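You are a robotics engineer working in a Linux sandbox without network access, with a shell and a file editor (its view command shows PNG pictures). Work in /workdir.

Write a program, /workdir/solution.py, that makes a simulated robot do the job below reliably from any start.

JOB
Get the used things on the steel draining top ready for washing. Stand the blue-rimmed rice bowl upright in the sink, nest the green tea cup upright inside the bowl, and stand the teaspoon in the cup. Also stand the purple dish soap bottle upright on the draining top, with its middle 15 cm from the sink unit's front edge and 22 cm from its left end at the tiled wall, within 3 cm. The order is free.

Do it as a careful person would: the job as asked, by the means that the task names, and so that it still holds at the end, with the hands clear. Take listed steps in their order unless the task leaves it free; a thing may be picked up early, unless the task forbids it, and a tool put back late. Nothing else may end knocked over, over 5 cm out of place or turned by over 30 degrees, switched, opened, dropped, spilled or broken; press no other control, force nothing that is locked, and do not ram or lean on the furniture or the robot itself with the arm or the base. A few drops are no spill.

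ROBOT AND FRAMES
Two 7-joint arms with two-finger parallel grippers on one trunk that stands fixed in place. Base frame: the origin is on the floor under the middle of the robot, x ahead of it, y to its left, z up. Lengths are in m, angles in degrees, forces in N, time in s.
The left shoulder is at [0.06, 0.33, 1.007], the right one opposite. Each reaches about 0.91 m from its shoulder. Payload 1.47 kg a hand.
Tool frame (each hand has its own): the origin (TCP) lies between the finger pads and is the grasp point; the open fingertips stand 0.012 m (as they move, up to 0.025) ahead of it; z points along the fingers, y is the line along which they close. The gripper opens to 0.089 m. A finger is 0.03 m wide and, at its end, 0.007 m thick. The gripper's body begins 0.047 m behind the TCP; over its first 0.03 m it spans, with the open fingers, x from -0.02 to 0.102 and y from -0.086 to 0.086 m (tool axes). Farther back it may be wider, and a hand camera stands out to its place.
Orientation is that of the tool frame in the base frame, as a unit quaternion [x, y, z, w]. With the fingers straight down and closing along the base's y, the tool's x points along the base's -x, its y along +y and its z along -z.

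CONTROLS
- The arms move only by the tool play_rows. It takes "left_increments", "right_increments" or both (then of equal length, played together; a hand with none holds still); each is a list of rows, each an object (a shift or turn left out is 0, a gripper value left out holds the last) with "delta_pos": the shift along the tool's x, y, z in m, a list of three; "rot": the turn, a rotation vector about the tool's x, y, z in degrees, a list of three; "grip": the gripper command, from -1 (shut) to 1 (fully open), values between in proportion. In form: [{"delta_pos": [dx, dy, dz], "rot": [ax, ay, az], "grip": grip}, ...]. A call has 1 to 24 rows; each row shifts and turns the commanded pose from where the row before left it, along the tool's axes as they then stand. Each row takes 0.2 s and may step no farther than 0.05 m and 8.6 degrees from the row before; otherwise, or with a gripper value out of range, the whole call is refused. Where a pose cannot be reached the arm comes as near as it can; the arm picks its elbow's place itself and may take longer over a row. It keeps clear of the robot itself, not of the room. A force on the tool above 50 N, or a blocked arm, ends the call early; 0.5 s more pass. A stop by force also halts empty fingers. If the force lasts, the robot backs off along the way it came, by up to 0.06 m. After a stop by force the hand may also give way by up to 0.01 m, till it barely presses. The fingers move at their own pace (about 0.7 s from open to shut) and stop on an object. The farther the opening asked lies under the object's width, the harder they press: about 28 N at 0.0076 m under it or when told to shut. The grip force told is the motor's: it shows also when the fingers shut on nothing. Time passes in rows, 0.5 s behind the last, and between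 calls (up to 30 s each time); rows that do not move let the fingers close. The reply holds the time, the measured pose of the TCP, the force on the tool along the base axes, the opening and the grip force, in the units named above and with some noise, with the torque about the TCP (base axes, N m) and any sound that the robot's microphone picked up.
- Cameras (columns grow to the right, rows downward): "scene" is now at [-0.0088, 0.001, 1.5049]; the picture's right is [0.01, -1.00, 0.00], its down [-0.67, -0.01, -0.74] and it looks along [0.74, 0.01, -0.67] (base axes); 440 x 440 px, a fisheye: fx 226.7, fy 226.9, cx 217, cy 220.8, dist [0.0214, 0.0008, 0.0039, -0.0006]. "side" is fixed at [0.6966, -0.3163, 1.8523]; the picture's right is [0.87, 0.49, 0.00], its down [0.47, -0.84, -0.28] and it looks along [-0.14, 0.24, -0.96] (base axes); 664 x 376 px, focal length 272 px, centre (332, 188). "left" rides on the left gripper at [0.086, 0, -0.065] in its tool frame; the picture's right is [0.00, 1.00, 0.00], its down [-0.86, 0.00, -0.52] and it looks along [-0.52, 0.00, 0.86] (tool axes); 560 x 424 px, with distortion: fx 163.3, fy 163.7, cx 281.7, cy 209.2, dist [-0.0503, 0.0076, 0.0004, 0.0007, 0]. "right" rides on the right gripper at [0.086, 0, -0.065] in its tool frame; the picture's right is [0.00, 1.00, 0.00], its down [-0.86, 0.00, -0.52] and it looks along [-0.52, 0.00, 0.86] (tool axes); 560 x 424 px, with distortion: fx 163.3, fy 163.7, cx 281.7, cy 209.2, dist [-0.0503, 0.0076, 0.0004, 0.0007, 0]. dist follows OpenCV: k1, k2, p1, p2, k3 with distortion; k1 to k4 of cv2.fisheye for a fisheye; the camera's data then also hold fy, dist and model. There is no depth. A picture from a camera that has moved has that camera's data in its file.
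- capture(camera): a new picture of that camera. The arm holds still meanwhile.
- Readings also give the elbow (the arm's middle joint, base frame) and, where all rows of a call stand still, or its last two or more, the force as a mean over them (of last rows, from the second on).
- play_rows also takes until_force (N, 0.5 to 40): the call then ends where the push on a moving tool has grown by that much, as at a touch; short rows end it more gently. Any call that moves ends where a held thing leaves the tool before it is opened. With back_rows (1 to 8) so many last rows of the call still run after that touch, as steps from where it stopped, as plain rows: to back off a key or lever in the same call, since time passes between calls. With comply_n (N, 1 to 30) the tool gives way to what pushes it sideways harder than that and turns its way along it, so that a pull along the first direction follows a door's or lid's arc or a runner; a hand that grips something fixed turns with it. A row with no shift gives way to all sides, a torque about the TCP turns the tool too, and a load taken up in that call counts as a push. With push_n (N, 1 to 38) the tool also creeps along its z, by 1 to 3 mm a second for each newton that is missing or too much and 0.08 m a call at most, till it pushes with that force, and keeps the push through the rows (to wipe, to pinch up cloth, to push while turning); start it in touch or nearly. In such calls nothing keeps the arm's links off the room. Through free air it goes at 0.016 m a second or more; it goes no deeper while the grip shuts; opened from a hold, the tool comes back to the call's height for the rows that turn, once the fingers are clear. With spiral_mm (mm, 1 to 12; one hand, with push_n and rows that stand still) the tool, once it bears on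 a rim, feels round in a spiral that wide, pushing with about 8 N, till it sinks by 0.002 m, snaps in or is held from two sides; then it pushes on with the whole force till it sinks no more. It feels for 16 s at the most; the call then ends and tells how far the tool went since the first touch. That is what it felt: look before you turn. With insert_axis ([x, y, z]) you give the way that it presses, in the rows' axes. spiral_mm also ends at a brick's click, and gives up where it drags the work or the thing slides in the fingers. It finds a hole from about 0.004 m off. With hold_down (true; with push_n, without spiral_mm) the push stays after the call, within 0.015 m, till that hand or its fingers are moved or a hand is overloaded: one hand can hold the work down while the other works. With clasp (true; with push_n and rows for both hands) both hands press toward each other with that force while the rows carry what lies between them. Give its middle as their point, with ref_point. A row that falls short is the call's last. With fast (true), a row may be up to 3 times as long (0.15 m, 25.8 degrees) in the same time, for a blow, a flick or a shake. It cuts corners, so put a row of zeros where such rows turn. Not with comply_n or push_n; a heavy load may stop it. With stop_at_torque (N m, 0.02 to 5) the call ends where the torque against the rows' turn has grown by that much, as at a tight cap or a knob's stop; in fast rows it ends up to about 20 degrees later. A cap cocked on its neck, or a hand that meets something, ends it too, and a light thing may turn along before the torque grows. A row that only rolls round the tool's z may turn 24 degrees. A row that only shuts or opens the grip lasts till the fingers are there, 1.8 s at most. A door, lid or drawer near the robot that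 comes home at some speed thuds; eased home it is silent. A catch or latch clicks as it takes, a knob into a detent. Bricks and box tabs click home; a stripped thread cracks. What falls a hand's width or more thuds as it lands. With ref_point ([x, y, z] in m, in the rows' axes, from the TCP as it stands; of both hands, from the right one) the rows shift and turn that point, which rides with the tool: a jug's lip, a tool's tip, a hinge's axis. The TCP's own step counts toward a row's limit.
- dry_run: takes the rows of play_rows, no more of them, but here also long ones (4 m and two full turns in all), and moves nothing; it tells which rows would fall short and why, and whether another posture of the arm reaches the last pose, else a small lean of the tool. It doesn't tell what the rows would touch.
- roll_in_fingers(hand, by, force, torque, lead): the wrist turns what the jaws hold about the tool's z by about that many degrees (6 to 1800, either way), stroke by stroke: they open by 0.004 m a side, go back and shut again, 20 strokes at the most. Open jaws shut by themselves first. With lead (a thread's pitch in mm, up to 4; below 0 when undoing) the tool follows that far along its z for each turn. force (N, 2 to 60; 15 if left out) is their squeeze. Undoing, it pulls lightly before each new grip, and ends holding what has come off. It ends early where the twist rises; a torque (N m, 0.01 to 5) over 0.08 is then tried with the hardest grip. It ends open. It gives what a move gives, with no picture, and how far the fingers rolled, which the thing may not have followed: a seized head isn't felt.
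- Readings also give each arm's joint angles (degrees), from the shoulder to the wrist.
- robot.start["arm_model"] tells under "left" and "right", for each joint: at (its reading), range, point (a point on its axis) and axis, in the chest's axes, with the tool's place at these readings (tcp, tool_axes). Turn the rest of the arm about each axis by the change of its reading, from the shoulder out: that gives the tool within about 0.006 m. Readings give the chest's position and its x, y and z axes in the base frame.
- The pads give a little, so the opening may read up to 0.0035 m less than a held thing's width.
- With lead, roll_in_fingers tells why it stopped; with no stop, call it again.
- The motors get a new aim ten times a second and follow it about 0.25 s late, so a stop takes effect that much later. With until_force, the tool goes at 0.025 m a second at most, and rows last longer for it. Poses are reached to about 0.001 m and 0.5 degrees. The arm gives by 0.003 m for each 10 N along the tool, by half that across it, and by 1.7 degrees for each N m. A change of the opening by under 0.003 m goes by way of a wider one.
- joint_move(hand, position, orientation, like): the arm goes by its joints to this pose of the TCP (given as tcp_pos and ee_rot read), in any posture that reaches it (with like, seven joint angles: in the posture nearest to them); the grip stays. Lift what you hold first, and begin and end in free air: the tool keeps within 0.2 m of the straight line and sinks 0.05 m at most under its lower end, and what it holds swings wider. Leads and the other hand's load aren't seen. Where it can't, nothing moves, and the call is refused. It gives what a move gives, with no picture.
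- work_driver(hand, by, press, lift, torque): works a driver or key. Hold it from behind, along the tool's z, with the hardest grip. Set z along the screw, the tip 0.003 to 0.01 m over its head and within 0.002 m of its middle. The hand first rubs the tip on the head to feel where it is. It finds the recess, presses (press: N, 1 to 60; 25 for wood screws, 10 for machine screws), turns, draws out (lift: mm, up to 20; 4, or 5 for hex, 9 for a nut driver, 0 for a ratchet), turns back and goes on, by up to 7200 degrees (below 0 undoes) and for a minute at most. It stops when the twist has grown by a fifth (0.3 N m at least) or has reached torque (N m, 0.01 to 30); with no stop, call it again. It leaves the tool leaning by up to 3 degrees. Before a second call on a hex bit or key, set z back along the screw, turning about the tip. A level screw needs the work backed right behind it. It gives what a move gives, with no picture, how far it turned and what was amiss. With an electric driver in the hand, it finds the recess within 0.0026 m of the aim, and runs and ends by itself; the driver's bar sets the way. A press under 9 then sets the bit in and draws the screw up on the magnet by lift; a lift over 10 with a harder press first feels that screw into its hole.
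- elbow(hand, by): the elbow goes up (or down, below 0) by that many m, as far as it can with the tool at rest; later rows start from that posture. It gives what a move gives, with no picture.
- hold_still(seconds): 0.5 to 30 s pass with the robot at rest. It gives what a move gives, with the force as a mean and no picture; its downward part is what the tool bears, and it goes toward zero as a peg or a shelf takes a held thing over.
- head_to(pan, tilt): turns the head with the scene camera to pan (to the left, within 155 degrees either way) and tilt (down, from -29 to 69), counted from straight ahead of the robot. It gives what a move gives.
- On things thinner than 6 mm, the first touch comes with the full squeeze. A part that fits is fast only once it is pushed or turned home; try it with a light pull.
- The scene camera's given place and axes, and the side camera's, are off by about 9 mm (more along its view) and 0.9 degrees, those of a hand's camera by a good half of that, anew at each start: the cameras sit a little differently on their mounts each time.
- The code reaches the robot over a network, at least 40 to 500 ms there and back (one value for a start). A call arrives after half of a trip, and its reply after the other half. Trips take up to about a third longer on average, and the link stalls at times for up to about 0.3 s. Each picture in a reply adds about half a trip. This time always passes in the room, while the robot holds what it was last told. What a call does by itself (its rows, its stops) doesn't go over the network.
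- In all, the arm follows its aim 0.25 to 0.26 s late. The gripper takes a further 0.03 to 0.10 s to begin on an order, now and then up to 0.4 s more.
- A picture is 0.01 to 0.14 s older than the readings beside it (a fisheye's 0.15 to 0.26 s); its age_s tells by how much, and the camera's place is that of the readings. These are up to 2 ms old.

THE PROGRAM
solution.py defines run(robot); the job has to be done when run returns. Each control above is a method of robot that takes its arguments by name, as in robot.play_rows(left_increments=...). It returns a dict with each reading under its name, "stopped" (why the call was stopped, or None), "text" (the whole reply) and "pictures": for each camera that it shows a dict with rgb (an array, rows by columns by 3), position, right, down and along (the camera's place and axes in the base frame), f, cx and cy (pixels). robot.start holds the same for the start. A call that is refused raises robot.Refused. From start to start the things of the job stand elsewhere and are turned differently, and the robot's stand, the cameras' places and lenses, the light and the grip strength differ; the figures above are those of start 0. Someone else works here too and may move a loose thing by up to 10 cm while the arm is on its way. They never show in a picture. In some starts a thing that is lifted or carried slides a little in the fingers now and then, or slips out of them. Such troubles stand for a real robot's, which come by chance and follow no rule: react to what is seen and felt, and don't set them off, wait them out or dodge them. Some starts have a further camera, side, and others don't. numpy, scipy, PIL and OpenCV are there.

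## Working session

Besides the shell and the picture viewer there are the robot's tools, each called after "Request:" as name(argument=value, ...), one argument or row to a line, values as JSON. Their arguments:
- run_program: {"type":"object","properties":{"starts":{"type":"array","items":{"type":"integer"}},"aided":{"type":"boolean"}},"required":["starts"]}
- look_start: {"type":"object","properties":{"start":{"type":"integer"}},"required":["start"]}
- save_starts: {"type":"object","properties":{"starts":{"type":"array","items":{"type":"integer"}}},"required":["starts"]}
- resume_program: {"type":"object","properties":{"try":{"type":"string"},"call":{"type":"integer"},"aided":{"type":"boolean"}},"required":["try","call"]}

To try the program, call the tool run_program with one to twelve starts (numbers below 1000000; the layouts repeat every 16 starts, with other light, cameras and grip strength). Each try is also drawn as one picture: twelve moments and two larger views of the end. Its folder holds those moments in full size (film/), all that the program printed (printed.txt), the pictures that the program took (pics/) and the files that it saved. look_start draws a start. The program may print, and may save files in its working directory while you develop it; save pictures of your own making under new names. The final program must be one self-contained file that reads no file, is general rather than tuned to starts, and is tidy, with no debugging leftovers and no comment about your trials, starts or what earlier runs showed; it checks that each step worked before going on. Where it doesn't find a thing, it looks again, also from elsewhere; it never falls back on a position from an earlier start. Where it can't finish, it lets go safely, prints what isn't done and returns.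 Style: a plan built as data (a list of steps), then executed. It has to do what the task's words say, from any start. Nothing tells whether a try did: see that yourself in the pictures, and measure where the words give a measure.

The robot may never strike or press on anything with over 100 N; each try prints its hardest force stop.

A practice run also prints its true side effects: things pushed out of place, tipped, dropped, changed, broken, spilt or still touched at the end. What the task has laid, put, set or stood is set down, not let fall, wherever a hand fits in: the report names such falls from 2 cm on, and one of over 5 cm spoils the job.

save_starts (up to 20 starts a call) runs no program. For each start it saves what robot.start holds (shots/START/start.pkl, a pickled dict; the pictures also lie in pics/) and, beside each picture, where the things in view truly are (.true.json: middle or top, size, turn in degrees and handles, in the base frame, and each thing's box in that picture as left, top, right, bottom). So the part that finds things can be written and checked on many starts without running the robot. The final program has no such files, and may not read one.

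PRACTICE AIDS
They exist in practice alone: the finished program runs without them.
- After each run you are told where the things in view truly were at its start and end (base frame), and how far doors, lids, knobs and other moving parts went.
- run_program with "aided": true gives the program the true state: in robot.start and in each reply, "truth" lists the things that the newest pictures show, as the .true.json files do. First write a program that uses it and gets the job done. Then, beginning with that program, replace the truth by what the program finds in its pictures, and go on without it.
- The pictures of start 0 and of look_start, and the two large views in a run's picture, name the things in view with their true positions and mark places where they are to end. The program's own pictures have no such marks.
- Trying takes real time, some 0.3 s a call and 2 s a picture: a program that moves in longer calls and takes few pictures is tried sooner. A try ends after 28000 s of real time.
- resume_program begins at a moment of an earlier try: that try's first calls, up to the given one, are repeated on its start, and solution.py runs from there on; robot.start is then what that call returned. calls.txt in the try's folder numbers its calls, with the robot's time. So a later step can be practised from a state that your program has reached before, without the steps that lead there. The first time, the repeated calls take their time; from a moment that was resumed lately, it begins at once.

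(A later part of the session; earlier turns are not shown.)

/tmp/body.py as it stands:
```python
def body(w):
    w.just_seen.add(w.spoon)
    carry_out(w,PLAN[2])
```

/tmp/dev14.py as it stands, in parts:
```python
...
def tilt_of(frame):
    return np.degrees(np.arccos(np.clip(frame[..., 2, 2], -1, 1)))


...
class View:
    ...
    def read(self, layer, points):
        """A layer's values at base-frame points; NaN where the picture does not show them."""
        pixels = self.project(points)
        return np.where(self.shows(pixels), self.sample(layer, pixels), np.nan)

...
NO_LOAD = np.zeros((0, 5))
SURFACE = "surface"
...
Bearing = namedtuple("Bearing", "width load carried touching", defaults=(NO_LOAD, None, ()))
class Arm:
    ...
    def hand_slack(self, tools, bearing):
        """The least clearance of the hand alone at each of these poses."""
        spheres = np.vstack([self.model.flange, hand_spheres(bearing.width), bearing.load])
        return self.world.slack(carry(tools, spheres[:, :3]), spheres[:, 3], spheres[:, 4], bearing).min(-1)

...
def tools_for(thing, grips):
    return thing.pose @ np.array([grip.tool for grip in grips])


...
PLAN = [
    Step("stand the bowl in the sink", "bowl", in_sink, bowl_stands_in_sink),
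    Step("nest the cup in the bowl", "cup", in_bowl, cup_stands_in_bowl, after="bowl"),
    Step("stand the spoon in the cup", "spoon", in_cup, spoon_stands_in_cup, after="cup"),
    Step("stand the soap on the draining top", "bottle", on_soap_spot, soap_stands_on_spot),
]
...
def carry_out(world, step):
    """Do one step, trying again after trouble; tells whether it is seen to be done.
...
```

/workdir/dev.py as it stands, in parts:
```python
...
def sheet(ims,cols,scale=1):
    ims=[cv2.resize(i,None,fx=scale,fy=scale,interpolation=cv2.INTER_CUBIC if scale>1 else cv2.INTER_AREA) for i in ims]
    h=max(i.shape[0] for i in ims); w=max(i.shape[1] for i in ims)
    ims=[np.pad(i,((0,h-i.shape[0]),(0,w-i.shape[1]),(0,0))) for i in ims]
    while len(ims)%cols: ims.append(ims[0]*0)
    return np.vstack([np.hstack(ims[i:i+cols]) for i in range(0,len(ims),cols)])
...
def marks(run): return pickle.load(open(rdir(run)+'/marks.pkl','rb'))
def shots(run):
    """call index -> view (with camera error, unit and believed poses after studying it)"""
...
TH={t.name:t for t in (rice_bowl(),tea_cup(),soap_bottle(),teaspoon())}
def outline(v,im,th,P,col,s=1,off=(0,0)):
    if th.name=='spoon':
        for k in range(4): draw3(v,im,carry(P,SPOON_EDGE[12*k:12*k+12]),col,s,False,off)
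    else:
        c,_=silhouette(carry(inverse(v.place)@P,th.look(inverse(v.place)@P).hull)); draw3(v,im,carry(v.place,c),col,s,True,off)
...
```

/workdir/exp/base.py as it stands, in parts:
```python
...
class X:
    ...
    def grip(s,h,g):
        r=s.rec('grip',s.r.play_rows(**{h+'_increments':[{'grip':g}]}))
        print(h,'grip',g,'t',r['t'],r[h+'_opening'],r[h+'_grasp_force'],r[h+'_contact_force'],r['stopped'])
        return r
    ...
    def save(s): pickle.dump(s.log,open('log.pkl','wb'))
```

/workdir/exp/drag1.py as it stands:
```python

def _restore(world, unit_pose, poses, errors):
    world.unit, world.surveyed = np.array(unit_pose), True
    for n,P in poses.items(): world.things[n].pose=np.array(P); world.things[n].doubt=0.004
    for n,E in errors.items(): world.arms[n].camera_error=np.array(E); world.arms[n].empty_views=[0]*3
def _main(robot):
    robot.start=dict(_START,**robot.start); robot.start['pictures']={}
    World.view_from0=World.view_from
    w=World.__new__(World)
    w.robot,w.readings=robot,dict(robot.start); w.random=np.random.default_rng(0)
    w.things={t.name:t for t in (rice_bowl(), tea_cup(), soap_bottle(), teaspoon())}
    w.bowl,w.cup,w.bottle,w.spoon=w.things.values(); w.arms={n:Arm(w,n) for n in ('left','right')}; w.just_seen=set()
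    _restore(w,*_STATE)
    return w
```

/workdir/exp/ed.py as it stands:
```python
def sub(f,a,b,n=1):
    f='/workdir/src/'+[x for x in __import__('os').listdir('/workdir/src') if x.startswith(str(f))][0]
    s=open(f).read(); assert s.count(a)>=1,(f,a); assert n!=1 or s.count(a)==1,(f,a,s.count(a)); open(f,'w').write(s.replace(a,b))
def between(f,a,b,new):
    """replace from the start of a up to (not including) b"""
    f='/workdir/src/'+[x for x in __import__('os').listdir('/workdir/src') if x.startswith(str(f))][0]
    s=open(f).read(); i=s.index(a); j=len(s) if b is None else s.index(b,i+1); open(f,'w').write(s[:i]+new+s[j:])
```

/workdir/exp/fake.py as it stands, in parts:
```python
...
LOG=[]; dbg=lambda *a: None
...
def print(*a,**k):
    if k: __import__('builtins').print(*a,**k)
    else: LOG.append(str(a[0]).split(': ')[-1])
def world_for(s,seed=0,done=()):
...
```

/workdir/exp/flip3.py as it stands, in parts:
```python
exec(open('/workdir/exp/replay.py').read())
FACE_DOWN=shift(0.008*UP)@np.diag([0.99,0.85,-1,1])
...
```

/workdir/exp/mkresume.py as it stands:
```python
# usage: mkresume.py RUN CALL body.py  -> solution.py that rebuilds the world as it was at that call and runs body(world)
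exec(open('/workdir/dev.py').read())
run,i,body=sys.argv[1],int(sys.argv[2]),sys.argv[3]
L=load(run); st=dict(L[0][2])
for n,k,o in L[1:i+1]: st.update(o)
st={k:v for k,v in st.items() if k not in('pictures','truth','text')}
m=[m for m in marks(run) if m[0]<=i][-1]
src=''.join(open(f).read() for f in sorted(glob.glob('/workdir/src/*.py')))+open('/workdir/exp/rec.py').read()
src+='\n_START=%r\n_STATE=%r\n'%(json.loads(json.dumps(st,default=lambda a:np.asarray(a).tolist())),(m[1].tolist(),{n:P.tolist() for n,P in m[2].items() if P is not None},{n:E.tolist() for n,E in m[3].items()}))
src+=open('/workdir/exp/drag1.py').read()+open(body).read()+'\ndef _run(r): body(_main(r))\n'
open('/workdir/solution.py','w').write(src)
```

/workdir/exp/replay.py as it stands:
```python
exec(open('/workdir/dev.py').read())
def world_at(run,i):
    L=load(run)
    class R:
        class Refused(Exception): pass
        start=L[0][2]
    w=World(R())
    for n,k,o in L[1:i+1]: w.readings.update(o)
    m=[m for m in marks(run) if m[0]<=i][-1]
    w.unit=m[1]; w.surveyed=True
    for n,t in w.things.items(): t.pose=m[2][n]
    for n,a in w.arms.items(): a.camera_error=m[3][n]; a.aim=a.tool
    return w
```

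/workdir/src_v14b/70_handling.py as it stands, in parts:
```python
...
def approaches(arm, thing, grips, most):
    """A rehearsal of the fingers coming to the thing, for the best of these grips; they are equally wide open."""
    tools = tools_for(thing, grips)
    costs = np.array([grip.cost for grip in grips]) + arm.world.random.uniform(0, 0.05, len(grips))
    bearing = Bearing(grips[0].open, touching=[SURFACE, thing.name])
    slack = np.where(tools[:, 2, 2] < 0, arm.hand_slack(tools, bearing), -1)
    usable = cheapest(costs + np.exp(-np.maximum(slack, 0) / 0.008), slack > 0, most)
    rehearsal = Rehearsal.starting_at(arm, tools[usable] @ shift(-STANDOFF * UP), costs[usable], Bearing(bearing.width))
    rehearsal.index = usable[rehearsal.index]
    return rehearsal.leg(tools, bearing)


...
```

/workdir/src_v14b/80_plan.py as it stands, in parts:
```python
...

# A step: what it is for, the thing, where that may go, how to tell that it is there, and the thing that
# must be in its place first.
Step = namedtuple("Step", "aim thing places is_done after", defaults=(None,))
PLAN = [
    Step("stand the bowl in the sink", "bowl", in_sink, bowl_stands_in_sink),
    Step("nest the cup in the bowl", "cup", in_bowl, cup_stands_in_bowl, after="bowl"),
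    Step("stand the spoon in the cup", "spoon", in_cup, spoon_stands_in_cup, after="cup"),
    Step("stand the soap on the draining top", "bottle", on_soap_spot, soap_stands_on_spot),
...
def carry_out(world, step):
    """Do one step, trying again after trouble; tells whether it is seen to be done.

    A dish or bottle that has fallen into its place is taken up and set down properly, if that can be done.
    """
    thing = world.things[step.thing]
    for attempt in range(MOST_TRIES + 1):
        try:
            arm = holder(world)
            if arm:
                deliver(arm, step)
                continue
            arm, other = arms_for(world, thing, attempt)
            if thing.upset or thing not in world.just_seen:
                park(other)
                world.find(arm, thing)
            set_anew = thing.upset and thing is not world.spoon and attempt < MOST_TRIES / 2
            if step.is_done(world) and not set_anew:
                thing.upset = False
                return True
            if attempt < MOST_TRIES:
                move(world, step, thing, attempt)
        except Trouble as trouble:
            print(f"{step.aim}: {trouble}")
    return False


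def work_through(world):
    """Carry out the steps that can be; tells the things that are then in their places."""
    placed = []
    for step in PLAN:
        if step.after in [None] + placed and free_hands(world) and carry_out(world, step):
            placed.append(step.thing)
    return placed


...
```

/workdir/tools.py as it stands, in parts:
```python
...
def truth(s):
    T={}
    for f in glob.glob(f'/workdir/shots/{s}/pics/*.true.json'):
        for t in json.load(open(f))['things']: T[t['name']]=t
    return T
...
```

View /workdir/runs/031_start3007/film.png

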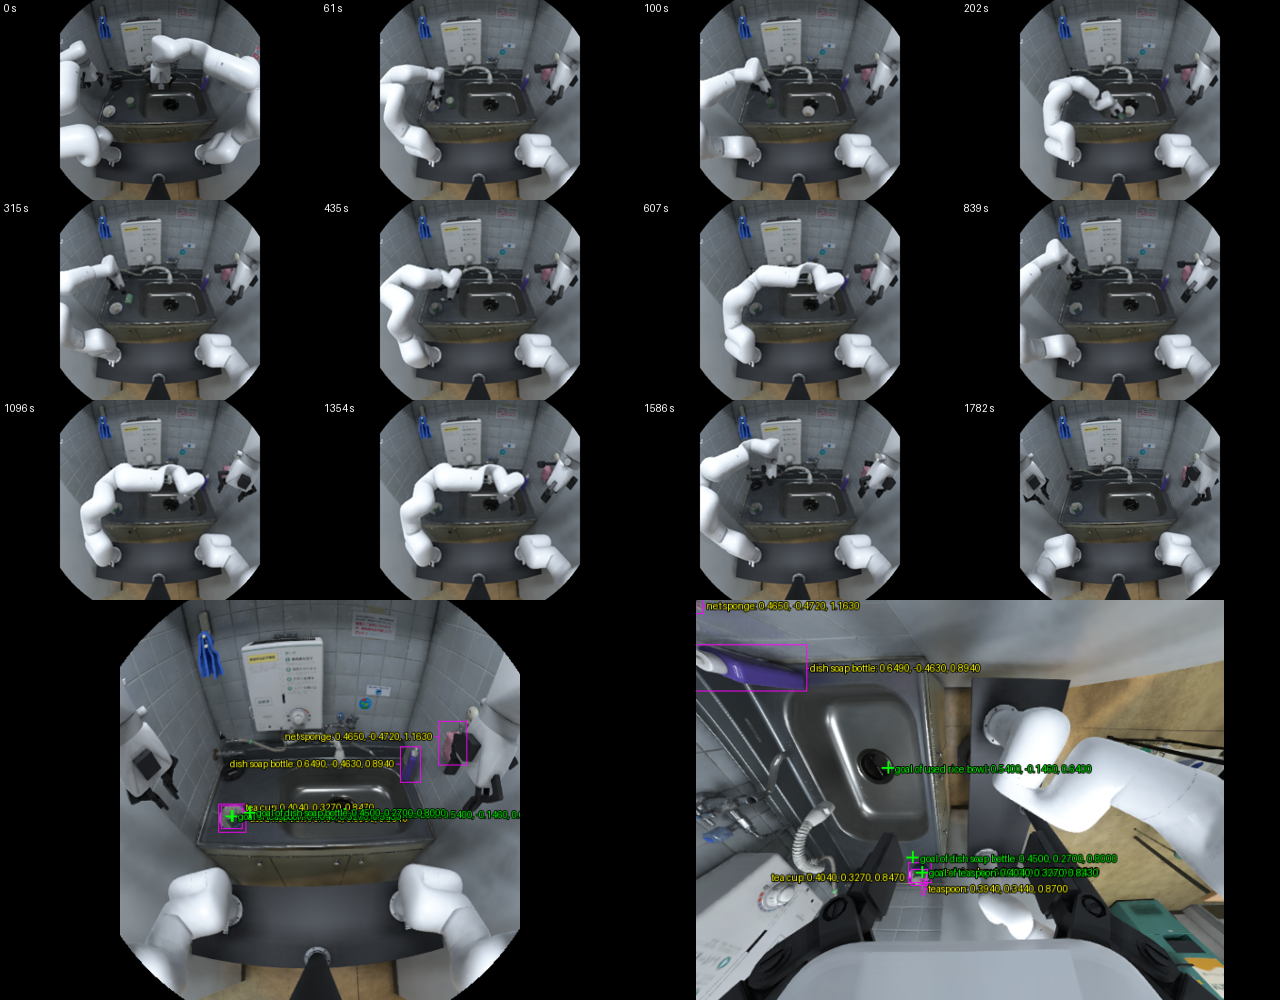

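```bash
cd /workdir && cat > /tmp/e.py <<'E'
exec(open('/workdir/exp/replay.py').read())
S=shots('31_3007'); ims=[]
for i,v in S.items():
    if 66<i<107:
        im=np.clip(v.rgb*1.3,0,255).astype(np.uint8).copy()
        for n in ('bowl','cup'):
            if v.poses[n] is not None: outline(v,im,TH[n],v.poses[n],(255,255,0))
        cv2.putText(im,str(i),(4,20),0,.7,(255,80,80),2); ims.append(im); print(i,v.poses['bowl'][:3,3],v.poses['cup'][:3,3],tilt_of(v.poses['cup']))
save('t',sheet(ims,3))
E
python /tmp/e.py; sed -n 84,93p runs/031_start3007/calls.txt
```

```text
70 [ 0.4645 -0.1054  0.64  ] [0.4626 0.1161 0.64  ] 0.0
73 [ 0.4645 -0.1054  0.64  ] [0.4626 0.1161 0.64  ] 0.0
77 [ 0.4645 -0.1054  0.64  ] [0.4626 0.1161 0.64  ] 0.0
80 [ 0.4645 -0.1054  0.64  ] [0.4626 0.1161 0.64  ] 0.0
85 [ 0.4645 -0.1054  0.64  ] [ 0.4634 -0.0241  0.6696] 85.01256759878841
88 [ 0.4645 -0.1054  0.64  ] [ 0.4634 -0.0241  0.6696] 85.01256759878841
92 [ 0.4645 -0.1054  0.64  ] [ 0.4602 -0.0224  0.6771] 83.25377307398352
99 [ 0.4645 -0.1054  0.64  ] [0.4078 0.2252 0.8507] 91.6101889445489
106 [0.4056 0.3189 0.8   ] [0.4108 0.2304 0.829 ] 88.0
84 184.9 s hold_still
85 185.0 s capture
86 189.7 s play_rows
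87 190.8 s hold_still
88 190.9 s capture
89 201.6 s play_rows
90 202.6 s play_rows
91 203.7 s hold_still
92 203.8 s capture
93 208.4 s play_rows
```

View /workdir/pics/t.png

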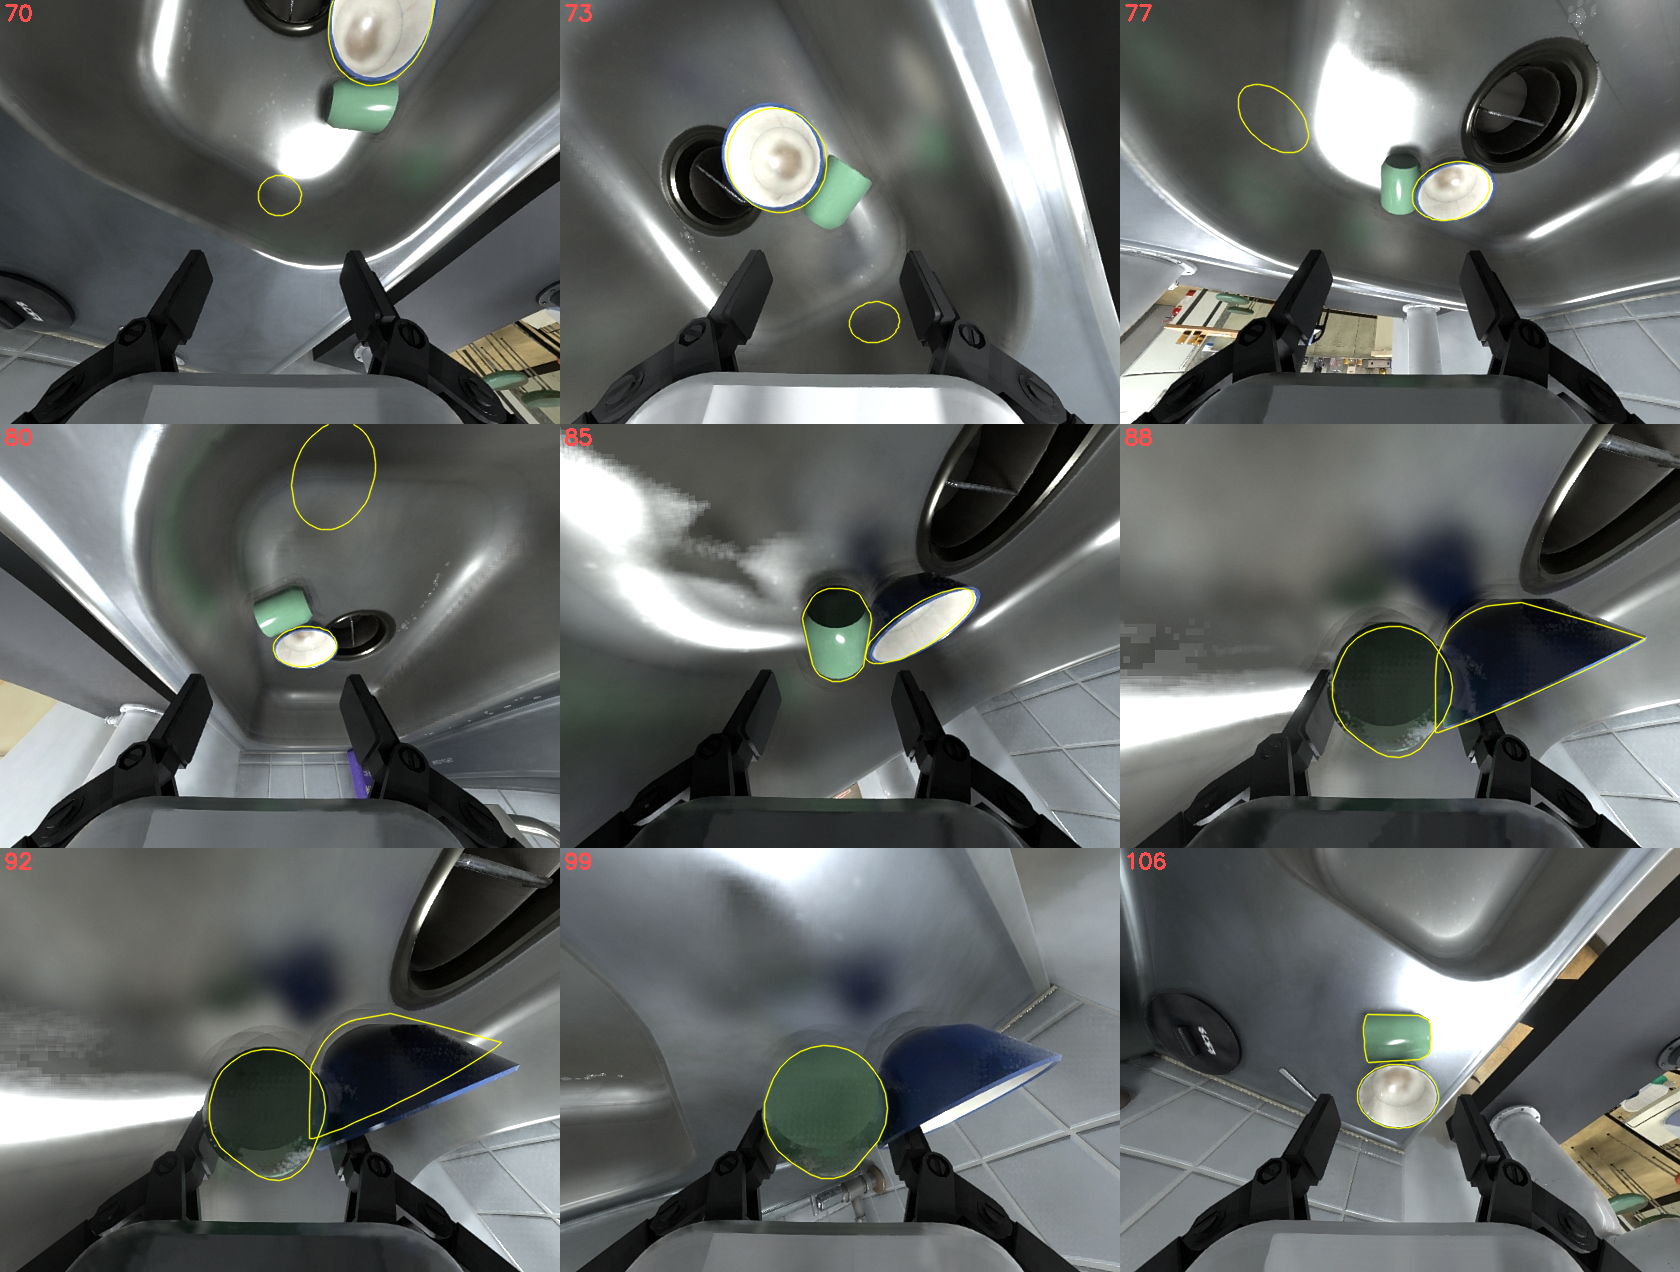

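```bash
cd /workdir && python - <<'E'
exec(open('exp/ed.py').read())
sub(70,'''    """A rehearsal of the fingers coming to the thing, for the best of these grips; they are equally wide open."""
    tools = tools_for(thing, grips)
    costs = np.array([grip.cost for grip in grips]) + arm.world.random.uniform(0, 0.05, len(grips))
    bearing = Bearing(grips[0].open, touching=[SURFACE, thing.name])
    slack = np.where(tools[:, 2, 2] < 0, arm.hand_slack(tools, bearing), -1)
''','''    """A rehearsal of the fingers coming to the thing, for the best of these grips; they are equally wide open.

    Nothing else may be where the fingers shut.
    """
    tools = tools_for(thing, grips)
    costs = np.array([grip.cost for grip in grips]) + arm.world.random.uniform(0, 0.05, len(grips))
    bearing = Bearing(grips[0].open, touching=[SURFACE, thing.name])
    shut = Bearing(grips[0].width, NO_LOAD, thing, [SURFACE])
    slack = np.where((tools[:, 2, 2] < 0) & (arm.hand_slack(tools, shut) > 0), arm.hand_slack(tools, bearing), -1)
''')
sub(80,'''# A step: what it is for, the thing, where that may go, how to tell that it is there, and the thing that
# must be in its place first.
Step = namedtuple("Step", "aim thing places is_done after", defaults=(None,))''','''# A step: what it is for, the thing, where that may go, how to tell that it is there, and the things that
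# must be in their places first.
Step = namedtuple("Step", "aim thing places is_done after", defaults=((),))''')
sub(80,'after="bowl")','after=("bowl",))')
sub(80,'after="cup")','after=("bowl", "cup"))')
sub(80,'''    A dish or bottle that has fallen into its place is taken up and set down properly, if that can be done.
    """''','''    An earlier step that it rests on is done again first if that has come undone. A dish or bottle that has fallen
    into its place is taken up and set down properly, if that can be done.
    """''')
sub(80,'''            set_anew = thing.upset''','''            undone = [earlier for earlier in PLAN if earlier.thing in step.after and not earlier.is_done(world)]
            if undone:
                if carry_out(world, undone[0]):
                    continue
                return False
            set_anew = thing.upset''')
sub(80,'''if step.after in [None] + placed and''','''if set(step.after) <= set(placed) and''')
E
cat > /tmp/f.py <<'E'
exec(open('/workdir/exp/fake.py').read().split("if __name__")[0])
m=[m for m in marks('31_3007') if m[0]<=85][-1]
for seed in range(3):
    w=world_for(3007%16,seed,['bowl'])
    w.unit=m[1]
    for n,P in m[2].items(): w.things[n].pose=w.truth[n]=P
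    w.cup.upset=False
    MOST_TRIES=7
    t=time.time(); ok=carry_out(w,PLAN[1])
    print(ok,'%.0fs'%(time.time()-t),' ; '.join(k for k,_ in itertools.groupby(LOG)),flush=True)
E
python /tmp/f.py
```

```text
Traceback (most recent call last):
  File "/tmp/f.py", line 1, in <module>
    exec(open('/workdir/exp/fake.py').read().split("if __name__")[0])
    ~~~~^^^^^^^^^^^^^^^^^^^^^^^^^^^^^^^^^^^^^^^^^^^^^^^^^^^^^^^^^^^^^
  File "<string>", line 2
    exec(open('/workdir/exp/offline.py').read().split("
                                                      ^
SyntaxError: unterminated string literal (detected at line 2)
```

```bash
cd /workdir && sed -i '1s/.*/exec(open("\/workdir\/exp\/fake.py").read().split("\\nif __name__")[0])/' /tmp/f.py && head -2 /tmp/f.py && cat exp/offline.py | cut -c1-200 && timeout 560 python /tmp/f.py
```

```text
exec(open("/workdir/exp/fake.py").read().split("\nif __name__")[0])
m=[m for m in marks('31_3007') if m[0]<=85][-1]
# offline planning check with true poses and a kinematic stand-in
exec(open('/workdir/dev.py').read())
NAMES={'bowl':'used rice bowl','cup':'tea cup','spoon':'teaspoon','bottle':'dish soap bottle'}
class R:
    class Refused(Exception): pass
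    def __init__(s,n): s.start=start(n)
def setq(w,a,q):
    T=a.model.forward(q[None])[0]; w.readings.update({a.name+'_joint angles':np.degrees(q),a.name+'_tcp_pos':T[:3,3],a.name+'_ee_rot':Rotation.from_matrix(T[:3,:3]).as_quat()}); a.aim=T
def mk(s):
    w=World(R(s)); T=truth(s); w.unit=shift([T['sink bowl']['top'][0]-.245,0,0]); w.surveyed=True
    for n,t in w.things.items(): t.pose=shift(T[NAMES[n]]['centre'][:2]+[.8])@turn(UP,T[NAMES[n]]['yaw'])
    for a in w.arms.values():
        def jm(q,a=a): setq(w,a,q); w.moves+=1; return True
        a.joint_move=jm
    w.moves=0
    return w
def desc(T): return 'h%4d tilt%3d'%(heading_of(T[:3,0]),180-tilt_of(T))
def sim(s,steps=PLAN):
    w=mk(s)
    for st in steps:
        th=w.things[st.thing]
        for k in range(5):
            t=time.time(); a=arms_for(w,th,0)[0]; park(w.other_arm(a)); P=st.places(w); plan=plan_pick(a,th,P); tag=''
            if plan.cost>AWKWARD:
                P2=spots_on_top(w,th); p2=plan_pick(a,th,P2); print(s,th.name,'direct %.2f aside %.2f'%(plan.cost,p2.cost))
                if p2.cost+1+k/3<plan.cost: P,plan,tag=P2,p2,'STAGED'
            if plan.cost>CRAMPED and th.lies_flat:
                G=presses(th); pr=approaches(a,th,G,60); tools=th.pose@np.array([g.tool for g in G]); done=False
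                for mv in roomier_shifts(w,th):
                    for way in copy.copy(pr).leg(mv@tools,Bearing(0,NO_LOAD,th,[SURFACE])):
                        print(s,th.name,'DRAW',mv[:2,3],'cost %.2f %.2f'%(G[way.index].cost,way.cost),desc(tools[way.index]),'%.0fs'%(time.time()-t)); th.pose=mv@th.pose; done=True; break
                    if done: break
                if done: continue
            if plan.grip is None: print(s,th.name,'NO PLAN %.0fs'%(time.time()-t)); th.pose=st.places(w).poses[0]; break
            g,q,_=plan; w.readings[a.name+'_opening']=g.open; w.moves=0; a.travel(q)
            c=Rehearsal.going_on(a,q,np.zeros(1)).leg((th.pose@g.tool)[None],Bearing(g.open,touching=[SURFACE,th.name])).leg((shift(FIRST_LIFT*UP)@th.pose@g.tool)[None],Bearing(g.width,NO_LOAD,th,[SUR
            r=plan_route(a,c.end,th,g.in_hand,g,P)
            print(s,th.name,tag,'grip %.2f w%.3f'%(g.cost,g.width),desc(th.pose@g.tool),'all %.2f'%plan.cost,np.degrees(c.end).round().astype(int).tolist(),'->',desc(r.down),'route %.2f lift %.2f'%(r.
            th.pose=r.down@g.in_hand
            re=Rehearsal.going_on(a,c.end,np.zeros(1))
            q=c.end
            for T in (*r.stops,r.down,r.down@shift(-STANDOFF*UP)):
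                o=a.model.forward(q[None])[0]
                for u in np.linspace(0,1,20): q=a.model.approach(q[None],blend(o,T,u)[None])[0]
            setq(w,a,q)
            if not tag: break
if __name__=='__main__':
    for s in map(int,sys.argv[1:]):
        try: sim(s)
        except Trouble as e: print(s,'TROUBLE',e)
True 34s pick l h -64 tilt 11 w0.078 8.9 ; set [0.15 0.25 0.83] t87 ; pick l h   4 tilt 23 w0.064 3.0 ; set [0.15 0.25 0.84] t0 ; pick l h  69 tilt  0 w0.064 1.1 ; set [ 0.17 -0.1   0.69] t0
True 40s pick l h -64 tilt 11 w0.078 8.9 ; set [0.15 0.25 0.83] t87 ; pick l h   4 tilt 23 w0.064 3.0 ; set [0.21 0.25 0.84] t0 ; pick l h  39 tilt  0 w0.064 1.4 ; set [ 0.17 -0.1   0.69] t0
True 37s pick l h -64 tilt 11 w0.078 8.9 ; set [0.15 0.25 0.83] t87 ; pick l h   4 tilt 23 w0.064 3.0 ; set [0.15 0.25 0.84] t0 ; pick l h  79 tilt  0 w0.064 1.1 ; set [ 0.17 -0.1   0.69] t0
```

```bash
cd /workdir && (python exp/offline.py 0 1 2 3 4 5 6 7 8 9 10 11 12 13 14 15 > /tmp/off_a.txt 2>&1 &) ; cat > exp/b_rest.py <<'E'
def body(w):
    w.cup.upset=True; w.cup.doubt=np.inf
    print(carry_out(w,PLAN[1]))
E
python exp/mkresume.py 31_3007 70 exp/b_rest.py && python -m py_compile solution.py
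```

```text
(no output)
```

Request:
resume_program(
  try="031_start3007",
  call=70,
)

```text
start 3007: the program ran to its end; ended at 318 s after 97 calls; force stops 0; side effects: none; picture: runs/032_start3007/film.png
truly, at the start (base frame, m): used rice bowl middle [0.375, 0.379, 0.831], turned -2.0 degrees; sink bowl top [0.54, -0.146, 0.64], turned -90.0 degrees; tea cup middle [0.464, 0.21, 0.839], turned 23.0 degrees; teaspoon middle [0.53, 0.435, 0.802], turned 157.0 degrees; dish soap bottle middle [0.649, -0.463, 0.894], turned 156.0 degrees; draining top top [0.5, 0.32, 0.8], turned -90.0 degrees; heater outlet lever middle [0.602, -0.124, 0.94], turned to 0.0 degrees (shut 0.0, open 70.0); heater outlet hose middle [0.661, -0.021, 0.988], turned to 0.0 degrees (shut 0.0, open 40.0); heater ignition button middle [0.688, 0.05, 1.093], slid to -0.0 (shut 0.0, open 0.005); heater temperature dial middle [0.703, 0.05, 1.093], turned to 100.0 degrees (shut 0.0, open 200.0); heater capacity slider middle [0.732, 0.083, 1.018], slid to 0.032 (shut 0.0, open 0.032); heater gas cock middle [0.75, 0.42, 1.007], turned to 90.0 degrees (shut 0.0, open 90.0); microfibre cloth middle [0.673, 0.334, 1.404], its own corners [[0.601, 0.297, 1.324], [0.741, 0.356, 1.332], [0.74, 0.372, 1.337], [0.594, 0.318, 1.341]], 9% lying open; microfibre cloth middle [0.672, 0.334, 1.408], its own corners [[0.616, 0.276, 1.33], [0.739, 0.352, 1.329], [0.73, 0.377, 1.332], [0.594, 0.338, 1.34]], 15% lying open; heater battery drawer middle [0.779, 0.225, 1.076], slid to 0.0 (shut 0.0, open 0.085); heater water valve middle [0.795, -0.131, 1.049], turned to 180.0 degrees (shut 0.0, open 180.0)
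truly, at the end (base frame, m): used rice bowl middle [0.468, -0.113, 0.671], turned -81.0 degrees; sink bowl top [0.54, -0.146, 0.64], turned -90.0 degrees; tea cup middle [0.468, -0.111, 0.687], turned 112.0 degrees; teaspoon middle [0.53, 0.435, 0.802], turned 157.0 degrees; dish soap bottle middle [0.649, -0.463, 0.894], turned 156.0 degrees; draining top top [0.5, 0.32, 0.8], turned -90.0 degrees; drain basket middle [0.588, -0.148, 0.588], turned -70.0 degrees; heater outlet hose middle [0.661, -0.021, 0.988], turned to 0.0 degrees (shut 0.0, open 40.0); net sponge middle [0.465, -0.472, 1.163], turned -85.0 degrees; cold tap spout middle [0.721, -0.234, 0.922], turned to 0.0 degrees (shut 0.0, open 100.0); heater ignition button middle [0.688, 0.05, 1.093], slid to -0.0 (shut 0.0, open 0.005); heater temperature dial middle [0.703, 0.05, 1.093], turned to 100.0 degrees (shut 0.0, open 200.0); heater water valve middle [0.795, -0.131, 1.049], turned to 180.0 degrees (shut 0.0, open 180.0); cold tap handle middle [0.795, -0.185, 1.042], turned to 0.0 degrees (shut 0.0, open 150.0)
truly, parts that move: heater outlet lever turns from 0 (shut) to 70 (open) degrees: 0 at the start, 0 to 0 on the way, 0 at the end; heater outlet hose turns from 0 (shut) to 40 (open) degrees: 0 at the start, 0 to 0 on the way, 0 at the end; heater ignition button slides from 0 (shut) to 5 (open) mm: -0 at the start, -0 to -0 on the way, -0 at the end; heater temperature dial turns from 0 (shut) to 200 (open) degrees: 100 at the start, 100 to 100 on the way, 100 at the end; heater capacity slider slides from 0 (shut) to 32 (open) mm: 32 at the start, 32 to 32 on the way, 32 at the end; heater gas cock turns from 0 (shut) to 90 (open) degrees: 90 at the start, 90 to 90 on the way, 90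 at the end; heater battery drawer slides from 0 (shut) to 85 (open) mm: 0 at the start, 0 to 0 on the way, 0 at the end; heater water valve turns from 0 (shut) to 180 (open) degrees: 180 at the start, 180 to 180 on the way, 180 at the end
True
```

```bash
cd /workdir && cp final_v13.py solution.py; grep -v "bottle \[\|spoon \[" runs/032_start3007/dbg.txt | cut -c1-170 | grep -v "study\|width" | tail -60; cut -c1-150 /tmp/off_a.txt
```

```text
[  3  137.5]       bowl [0.4645, -0.1054, 0.64] h-79 t0 d4.0 
[  3  137.5]       cup [0.4626, 0.1161, 0.64] h1 t0 dinf 
[ 13  150.3] plan_pick left cup 0.5s None
[ 13  150.3] plan_pick left cup 12.4s ('grip 2.00 all 9.25 w 0.078', '[0.4298, -0.0433, 0.6838] h-65 t169', [22.0, 41.0, 26.0, 98.0, -20.0, 57.0, -7.0])
[ 18  180.8]       bowl [0.4664, -0.1111, 0.64] h-79 t0 d2.6 
[ 18  180.8]       cup [0.4631, -0.025, 0.6689] h-64 t85 d3.8 
[ 19  185.5] feel False left [-0.1, 0.5, -0.1] [0.4, 0.1, -0.3]
[ 22  188.5] pick_up ok None
[ 25  190.6]       bowl [0.4673, -0.1121, 0.64] h-75 t0 d1.4 
[ 25  190.6]       cup [0.4628, -0.0249, 0.6797] h-64 t85 dinf 
[ 25  190.6] hold cup 0.40 open 0.0796 in grip [0.6, 0.4, 0.1] [0.1, -0.0, -0.0]
[ 32  210.2]       cup [0.4061, 0.248, 0.8509] h86 t91 dinf 
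[ 32  210.2] hold cup 0.90 open 0.0777 in grip [0.6, 2.0, -1.2] [-3.5, 2.6, 0.8]
[ 34  214.7] feel True left [0.3, -1.0, -28.5] [0.2, 0.1, -1.0]
[ 34  214.7]    touch True 0.0035
[ 36  217.3] set_down ok None
[ 39  219.9]       cup [0.4091, 0.245, 0.829] h92 t88 d4.3 
[ 39  219.9] plan_pick left cup 0.8s None
[ 39  219.9] plan_pick left cup 5.8s ('grip 0.90 all 3.86 w 0.064', '[0.4683, 0.2475, 0.8311] h2 t160', [14.0, 1.0, 10.0, 128.0, -22.0, 60.0, 39.0])
[ 43  231.0]       cup [0.4086, 0.2459, 0.829] h92 t88 d3.9 
[ 45  237.0] feel True left [0.4, 0.3, 0.2] [-0.3, 0.5, 0.3]
[ 48  240.3] pick_up ok None
[ 51  242.4]       cup [0.4088, 0.2461, 0.8394] h92 t89 dinf 
[ 51  242.4] hold cup 0.98 open 0.0627 in grip [-1.3, 1.8, 0.8] [-1.3, -0.5, 0.0]
[ 56  253.9]       cup [0.5058, 0.2491, 0.8272] h149 t2 dinf 
[ 56  253.9] hold cup 0.91 open 0.0627 in grip [-1.3, 2.4, 1.3] [-1.0, 0.8, 0.1]
[ 58  256.5] feel False left [-0.8, 0.2, 1.2] [0.5, 0.5, -0.2]
[ 60  257.6]       cup [0.5065, 0.2484, 0.8135] h149 t1 dinf 
[ 60  257.6] hold cup 0.92 open 0.0627 in grip [-1.5, 2.9, 1.8] [-0.3, 1.0, -0.0]
[ 62  261.6] feel True left [0.2, -1.3, -23.8] [0.4, -0.3, -0.6]
[ 62  261.6]    touch True -0.0012
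[ 64  264.4] set_down ok None
[ 68  268.9]       cup [0.5059, 0.2453, 0.8] h147 t0 d4.3 
[ 68  268.9] plan_pick left cup 5.6s ('grip 0.00 all 1.38 w 0.064', '[0.5059, 0.2453, 0.87] h47 t180', [8.0, -1.0, 3.0, 123.0, 0.0, 58.0, 58.0])
[ 72  279.1]       cup [0.5054, 0.2455, 0.8] h147 t0 d3.9 
[ 74  284.7] feel False left [0.5, 0.2, 1.8] [0.7, 0.0, -1.0]
[ 77  287.9] pick_up ok None
[ 80  290.0]       cup [0.5052, 0.2451, 0.8122] h147 t0 dinf 
[ 80  290.0] hold cup 0.96 open 0.0637 in grip [-0.1, -0.6, -1.6] [0.0, -0.0, 0.1]
[ 86  302.2]       cup [0.4654, -0.1127, 0.7332] h140 t0 dinf 
[ 86  302.2] hold cup 1.00 open 0.0623 in grip [-0.2, -1.1, 3.2] [0.1, 0.0, 0.2]
[ 88  307.7] feel False left [0.0, 1.2, 0.1] [-0.2, -0.1, -1.6]
[ 90  308.8]       cup [0.4665, -0.1138, 0.6628] h139 t0 dinf 
[ 90  308.8] hold cup 0.95 open 0.0623 in grip [-0.6, -1.4, 3.5] [-0.1, -0.1, 0.3]
[ 92  312.5] feel True left [0.4, 0.1, -9.8] [0.6, -0.2, 0.2]
[ 92  312.5]    touch True -0.0002
[ 94  315.3] set_down ok None
[ 97  318.0]       cup [0.4681, -0.1117, 0.648] h138 t0 d4.3 
[ 97  318.0] ===== nest the cup in the bowl True
[ 97  318.0] END
0 bowl  grip 0.00 w0.005 h 174 tilt 23 all 1.02 [9, 15, 23, 117, -30, 65, -136] -> h -10 tilt 24 route 0.79 lift 0.03 jm 1 7s
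0 cup  grip 0.00 w0.064 h -61 tilt  0 all 1.11 [11, 25, 0, 98, 0, 57, -50] -> h -59 tilt  0 route 0.89 lift 0.03 jm 2 11s
0 spoon direct inf aside 6.26
0 spoon DRAW [ 0.05   -0.0866] cost 0.30 0.74 h   0 tilt 29 4s
0 spoon direct 5.63 aside 2.50
0 spoon STAGED grip 0.94 w0.008 h  40 tilt 12 all 2.50 [-93, -12, 92, 144, 10, 27, 31] -> h -90 tilt 11 route 1.02 lift 0.03 jm 2 10s
0 spoon  grip 0.08 w0.008 h  89 tilt 30 all 1.78 [29, 3, -7, 137, -33, 57, 135] -> h  80 tilt 38 route 1.23 lift 0.03 jm 3 5s
0 bottle direct 3.75 aside 3.85
0 bottle  grip 2.00 w0.026 h -64 tilt 59 all 3.75 [16, 39, -18, 78, -58, 54, 101] -> h  20 tilt 59 route 0.98 lift 0.03 jm 3 9s
1 bowl  grip 0.00 w0.005 h-126 tilt 23 all 0.93 [12, 12, 1, 118, -10, 73, -108] -> h -15 tilt 23 route 0.72 lift 0.03 jm 1 9s
1 cup  grip 0.20 w0.064 h  49 tilt 20 all 1.58 [5, 27, 6, 99, -28, 47, 78] -> h  19 tilt 19 route 1.01 lift 0.03 jm 2 9s
1 spoon  grip 0.08 w0.008 h  99 tilt 20 all 1.55 [11, 26, 7, 103, -24, 62, 130] -> h  80 tilt 48 route 1.27 lift 0.03 jm 1 5s
1 bottle  grip 0.37 w0.058 h 117 tilt 45 all 1.90 [5, 32, -5, 88, -51, 49, -87] -> h-150 tilt 45 route 0.97 lift 0.03 jm 2 5s
2 bowl  grip 0.00 w0.005 h-126 tilt 23 all 1.14 [20, 21, -23, 108, -7, 72, -126] -> h  -5 tilt 23 route 0.80 lift 0.03 jm 2 8s
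2 cup  grip 0.20 w0.064 h 158 tilt 20 all 1.86 [13, 38, -9, 85, 18, 39, 153] -> h  90 tilt 19 route 1.10 lift 0.03 jm 3 6s
2 spoon  grip 0.37 w0.008 h  -3 tilt 12 all 2.37 [13, 11, -8, 130, 3, 27, 0] -> h  80 tilt 56 route 1.47 lift 0.03 jm 2 5s
2 bottle direct 3.85 aside 5.66
2 bottle  grip 2.00 w0.026 h -61 tilt 59 all 3.85 [4, 53, -1, 55, -64, 60, 94] -> h  25 tilt 59 route 0.99 lift 0.03 jm 2 10s
3 bowl  grip 0.00 w0.005 h  21 tilt 23 all 1.02 [-3, -22, 24, 154, -11, 62, 46] -> h -20 tilt 23 route 0.73 lift 0.03 jm 1 8s
3 cup  grip 0.00 w0.064 h  25 tilt  0 all 1.24 [12, 5, -1, 125, 0, 49, 38] -> h  39 tilt  0 route 0.91 lift 0.03 jm 2 12s
3 spoon direct inf aside inf
3 spoon DRAW [-0.035  -0.0606] cost 0.30 0.88 h   0 tilt 29 1s
3 spoon  grip 0.08 w0.008 h 178 tilt 30 all 2.72 [53, 29, -64, 120, 18, 78, 154] -> h  59 tilt 38 route 1.80 lift 0.03 jm 2 6s
3 bottle direct 4.08 aside 6.75
3 bottle  grip 2.10 w0.026 h -79 tilt 74 all 4.08 [-4, 6, 18, 130, -79, 83, 136] -> h  35 tilt 74 route 1.12 lift 0.03 jm 3 30s
4 bowl  grip 0.00 w0.005 h  -5 tilt 23 all 1.35 [-5, -14, 25, 149, -23, 52, 29] -> h -25 tilt 23 route 1.00 lift 0.03 jm 2 8s
4 cup  grip 0.00 w0.064 h  27 tilt  0 all 1.08 [13, 6, 4, 125, -1, 49, 45] -> h  29 tilt  0 route 0.83 lift 0.03 jm 2 11s
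4 spoon direct inf aside 2.90
4 spoon STAGED grip 0.95 w0.008 h   0 tilt 19 all 2.90 [14, 18, -7, 125, -3, 18, 12] -> h -90 tilt 19 route 1.27 lift 0.03 jm 1 8s
4 spoon  grip 0.08 w0.008 h  89 tilt 30 all 1.68 [6, 10, 24, 129, -34, 63, 142] -> h  59 tilt 38 route 1.20 lift 0.03 jm 3 7s
4 bottle  grip 0.27 w0.058 h 101 tilt 59 all 2.87 [3, 22, 3, 107, -70, 68, -57] -> h-150 tilt 59 route 1.46 lift 0.03 jm 2 6s
5 bowl  grip 0.00 w0.005 h-177 tilt 23 all 0.99 [-2, 6, 38, 128, -24, 66, -127] -> h -10 tilt 24 route 0.79 lift 0.03 jm 1 8s
5 cup  grip 0.00 w0.064 h  35 tilt  0 all 1.02 [13, 15, 4, 113, -1, 52, 53] -> h  29 tilt  0 route 0.82 lift 0.03 jm 2 11s
5 spoon  grip 0.37 w0.008 h  -3 tilt 12 all 2.18 [19, 12, -13, 130, 4, 27, 0] -> h  59 tilt 56 route 1.36 lift 0.03 jm 1 5s
5 bottle  grip 0.37 w0.058 h -90 tilt 45 all 2.89 [10, 37, -9, 78, -42, 74, 108] -> h  29 tilt 45 route 1.35 lift 0.03 jm 3 6s
6 bowl  grip 0.00 w0.005 h-132 tilt 24 all 0.91 [8, 20, 21, 108, -12, 78, -97] -> h  -5 tilt 23 route 0.68 lift 0.03 jm 1 9s
6 cup  grip 0.00 w0.064 h -64 tilt  0 all 1.05 [12, 17, 3, 109, -1, 53, -49] -> h -70 tilt  0 route 0.85 lift 0.03 jm 2 13s
6 spoon  grip 0.37 w0.008 h  19 tilt 12 all 2.39 [-16, -13, 25, 157, 0, 24, 27] -> h  80 tilt 56 route 1.46 lift 0.03 jm 1 5s
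6 bottle  grip 0.27 w0.040 h -55 tilt 59 all 2.57 [-2, 35, 3, 88, -80, 48, 109] -> h  20 tilt 59 route 1.18 lift 0.03 jm 3 6s
7 bowl  grip 0.00 w0.005 h  61 tilt 23 all 1.99 [17, 13, -13, 117, -7, 73, 69] -> h -30 tilt 23 route 1.66 lift 0.10 jm 3 7s
7 cup  grip 0.00 w0.064 h  33 tilt  0 all 1.14 [-10, -2, 26, 134, 1, 48, 49] -> h  30 tilt  0 route 0.88 lift 0.03 jm 2 12s
7 spoon direct inf aside 2.60
7 spoon STAGED grip 0.75 w0.008 h -89 tilt 20 all 2.60 [28, 13, -33, 128, -19, 41, -80] -> h  59 tilt 19 route 1.23 lift 0.03 jm 2 12s
7 spoon  grip 0.08 w0.008 h  59 tilt 30 all 1.56 [10, 5, 17, 136, -46, 47, 121] -> h  59 tilt 38 route 1.21 lift 0.03 jm 1 6s
7 bottle direct 3.09 aside 4.77
7 bottle  grip 0.37 w0.040 h  86 tilt 45 all 3.09 [12, 38, -12, 75, -38, 76, -72] -> h-160 tilt 45 route 1.30 lift 0.10 jm 2 17s
8 bowl  grip 0.00 w0.005 h-119 tilt 23 all 0.93 [17, 21, 5, 105, -5, 78, -96] -> h   0 tilt 23 route 0.70 lift 0.03 jm 2 9s
8 cup  grip 0.00 w0.064 h  54 tilt  0 all 1.18 [9, 27, -4, 96, 2, 58, 59] -> h  49 tilt  0 route 0.90 lift 0.03 jm 2 11s
8 spoon  grip 0.23 w0.008 h 132 tilt 30 all 1.82 [21, 14, -17, 123, -18, 67, 146] -> h  80 tilt 38 route 1.29 lift 0.03 jm 2 7s
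8 bottle  grip 0.00 w0.058 h 142 tilt 59 all 1.75 [5, 33, -12, 93, -86, 25, -71] -> h-170 tilt 59 route 1.02 lift 0.03 jm 2 5s
9 bowl  grip 0.00 w0.005 h-145 tilt 23 all 0.95 [9, 12, 16, 118, -16, 72, -112] -> h -14 tilt 23 route 0.74 lift 0.03 jm 1 8s
9 cup  grip 0.00 w0.064 h -68 tilt  0 all 1.04 [11, 18, 4, 108, -2, 54, -52] -> h -60 tilt  0 route 0.85 lift 0.03 jm 2 12s
9 spoon direct 5.18 aside 2.55
9 spoon STAGED grip 0.22 w0.008 h -17 tilt 12 all 2.55 [-58, -12, 48, 152, 32, 29, -53] -> h  89 tilt 11 route 1.37 lift 0.03 jm 2 11s
9 spoon  grip 0.08 w0.008 h  89 tilt 30 all 1.62 [7, 13, 13, 125, -37, 60, 134] -> h  80 tilt 38 route 1.24 lift 0.03 jm 1 5s
9 bottle direct 3.50 aside 4.10
9 bottle  grip 2.00 w0.026 h -53 tilt 59 all 3.50 [2, 36, -1, 81, -73, 47, 101] -> h  19 tilt 59 route 0.85 lift 0.03 jm 3 8s
10 bowl  grip 0.00 w0.005 h  15 tilt 23 all 1.84 [11, 6, 1, 128, -25, 60, 42] -> h -29 tilt 23 route 1.50 lift 0.10 jm 2 8s
10 cup  grip 0.00 w0.064 h  19 tilt  0 all 1.13 [-10, -13, 34, 144, 10, 48, 37] -> h  29 tilt  0 route 0.87 lift 0.03 jm 1 8s
10 spoon direct inf aside 2.88
10 spoon STAGED grip 0.90 w0.008 h -88 tilt 20 all 2.88 [7, 30, -9, 99, -20, 53, -76] -> h  89 tilt 19 route 1.10 lift 0.03 jm 3 7s
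10 spoon  grip 0.08 w0.008 h  89 tilt 20 all 1.57 [6, 22, 16, 111, -29, 59, 128] -> h  59 tilt 48 route 1.28 lift 0.03 jm 1 7s
10 bottle direct 3.75 aside 7.18
10 bottle  grip 0.27 w0.058 h -76 tilt 59 all 3.75 [3, 43, 3, 75, -68, 71, 111] -> h  30 tilt 59 route 1.76 lift 0.10 jm 3 21s
11 bowl  grip 0.00 w0.005 h  43 tilt 23 all 1.47 [27, 7, -23, 125, -14, 67, 55] -> h 149 tilt 24 route 1.07 lift 0.03 jm 3 9s
11 cup  grip 0.20 w0.064 h 144 tilt 20 all 1.55 [12, 26, -2, 103, 16, 34, 143] -> h  70 tilt 19 route 1.00 lift 0.03 jm 2 7s
11 spoon direct inf aside 2.80
11 spoon STAGED grip 0.90 w0.008 h -98 tilt 20 all 2.80 [27, 14, -32, 128, -20, 38, -86] -> h  59 tilt 19 route 1.26 lift 0.03 jm 2 10s
11 spoon  grip 0.08 w0.008 h  59 tilt 20 all 1.59 [-2, 4, 23, 137, -34, 41, 107] -> h  59 tilt 48 route 1.26 lift 0.03 jm 1 6s
11 bottle direct 3.42 aside 5.08
11 bottle  grip 2.00 w0.026 h 129 tilt 59 all 3.42 [2, 27, -3, 94, -78, 42, -75] -> h-160 tilt 59 route 0.88 lift 0.03 jm 2 14s
12 bowl  grip 0.00 w0.005 h  14 tilt 23 all 1.19 [-4, -18, 15, 153, -20, 57, 38] -> h -25 tilt 24 route 0.84 lift 0.03 jm 2 8s
12 cup  grip 0.00 w0.064 h  77 tilt  0 all 1.18 [5, 20, 11, 105, -5, 55, 96] -> h  80 tilt  0 route 0.88 lift 0.03 jm 3 9s
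12 spoon  grip 0.23 w0.008 h -17 tilt 20 all 2.27 [-24, -6, 26, 153, 31, 14, -43] -> h  59 tilt 48 route 1.38 lift 0.03 jm 2 5s
12 bottle direct 3.72 aside 4.72
12 bottle  grip 2.10 w0.026 h -52 tilt 45 all 3.72 [10, 26, -8, 91, -48, 46, 86] -> h  30 tilt 45 route 1.12 lift 0.03 jm 3 8s
13 bowl  grip 0.00 w0.005 h  -9 tilt 23 all 1.07 [-18, -10, 45, 143, -20, 53, 30] -> h -25 tilt 24 route 0.78 lift 0.03 jm 2 9s
13 cup  grip 0.00 w0.064 h  55 tilt  0 all 1.08 [8, 17, 10, 111, -4, 53, 75] -> h  49 tilt  0 route 0.83 lift 0.03 jm 2 11s
13 spoon  grip 0.33 w0.008 h 139 tilt 45 all 1.94 [16, 21, -13, 116, -22, 81, 153] -> h  80 tilt 23 route 1.26 lift 0.03 jm 2 6s
13 bottle direct 3.96 aside 5.58
13 bottle  grip 2.00 w0.026 h -68 tilt 59 all 3.96 [15, 33, -14, 86, -62, 58, 106] -> h  25 tilt 59 route 1.24 lift 0.03 jm 3 17s
14 bowl  grip 0.00 w0.005 h  -7 tilt 23 all 1.34 [-13, -16, 36, 149, -19, 51, 26] -> h -25 tilt 23 route 1.03 lift 0.03 jm 2 8s
14 cup  grip 0.00 w0.064 h  31 tilt  0 all 1.11 [10, 11, 5, 118, -1, 51, 46] -> h  29 tilt  0 route 0.86 lift 0.03 jm 2 12s
14 spoon direct inf aside 2.50
14 spoon STAGED grip 0.90 w0.008 h -68 tilt 20 all 2.50 [21, 24, -27, 111, -11, 54, -66] -> h  89 tilt 19 route 1.14 lift 0.03 jm 2 10s
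14 spoon  grip 0.08 w0.008 h  89 tilt 20 all 1.59 [10, 21, 11, 111, -27, 58, 127] -> h  59 tilt 48 route 1.26 lift 0.03 jm 1 5s
14 bottle  grip 0.27 w0.058 h -62 tilt 59 all 2.02 [6, 34, -4, 89, -72, 54, 111] -> h   9 tilt 59 route 0.97 lift 0.03 jm 3 5s
15 bowl  grip 0.00 w0.005 h  -2 tilt 23 all 1.48 [-12, -20, 27, 154, -19, 50, 24] -> h -20 tilt 24 route 1.12 lift 0.10 jm 2 7s
15 cup  grip 0.00 w0.064 h -57 tilt  0 all 1.11 [-14, -3, 30, 135, 2, 48, -42] -> h -60 tilt  0 route 0.80 lift 0.03 jm 2 10s
```

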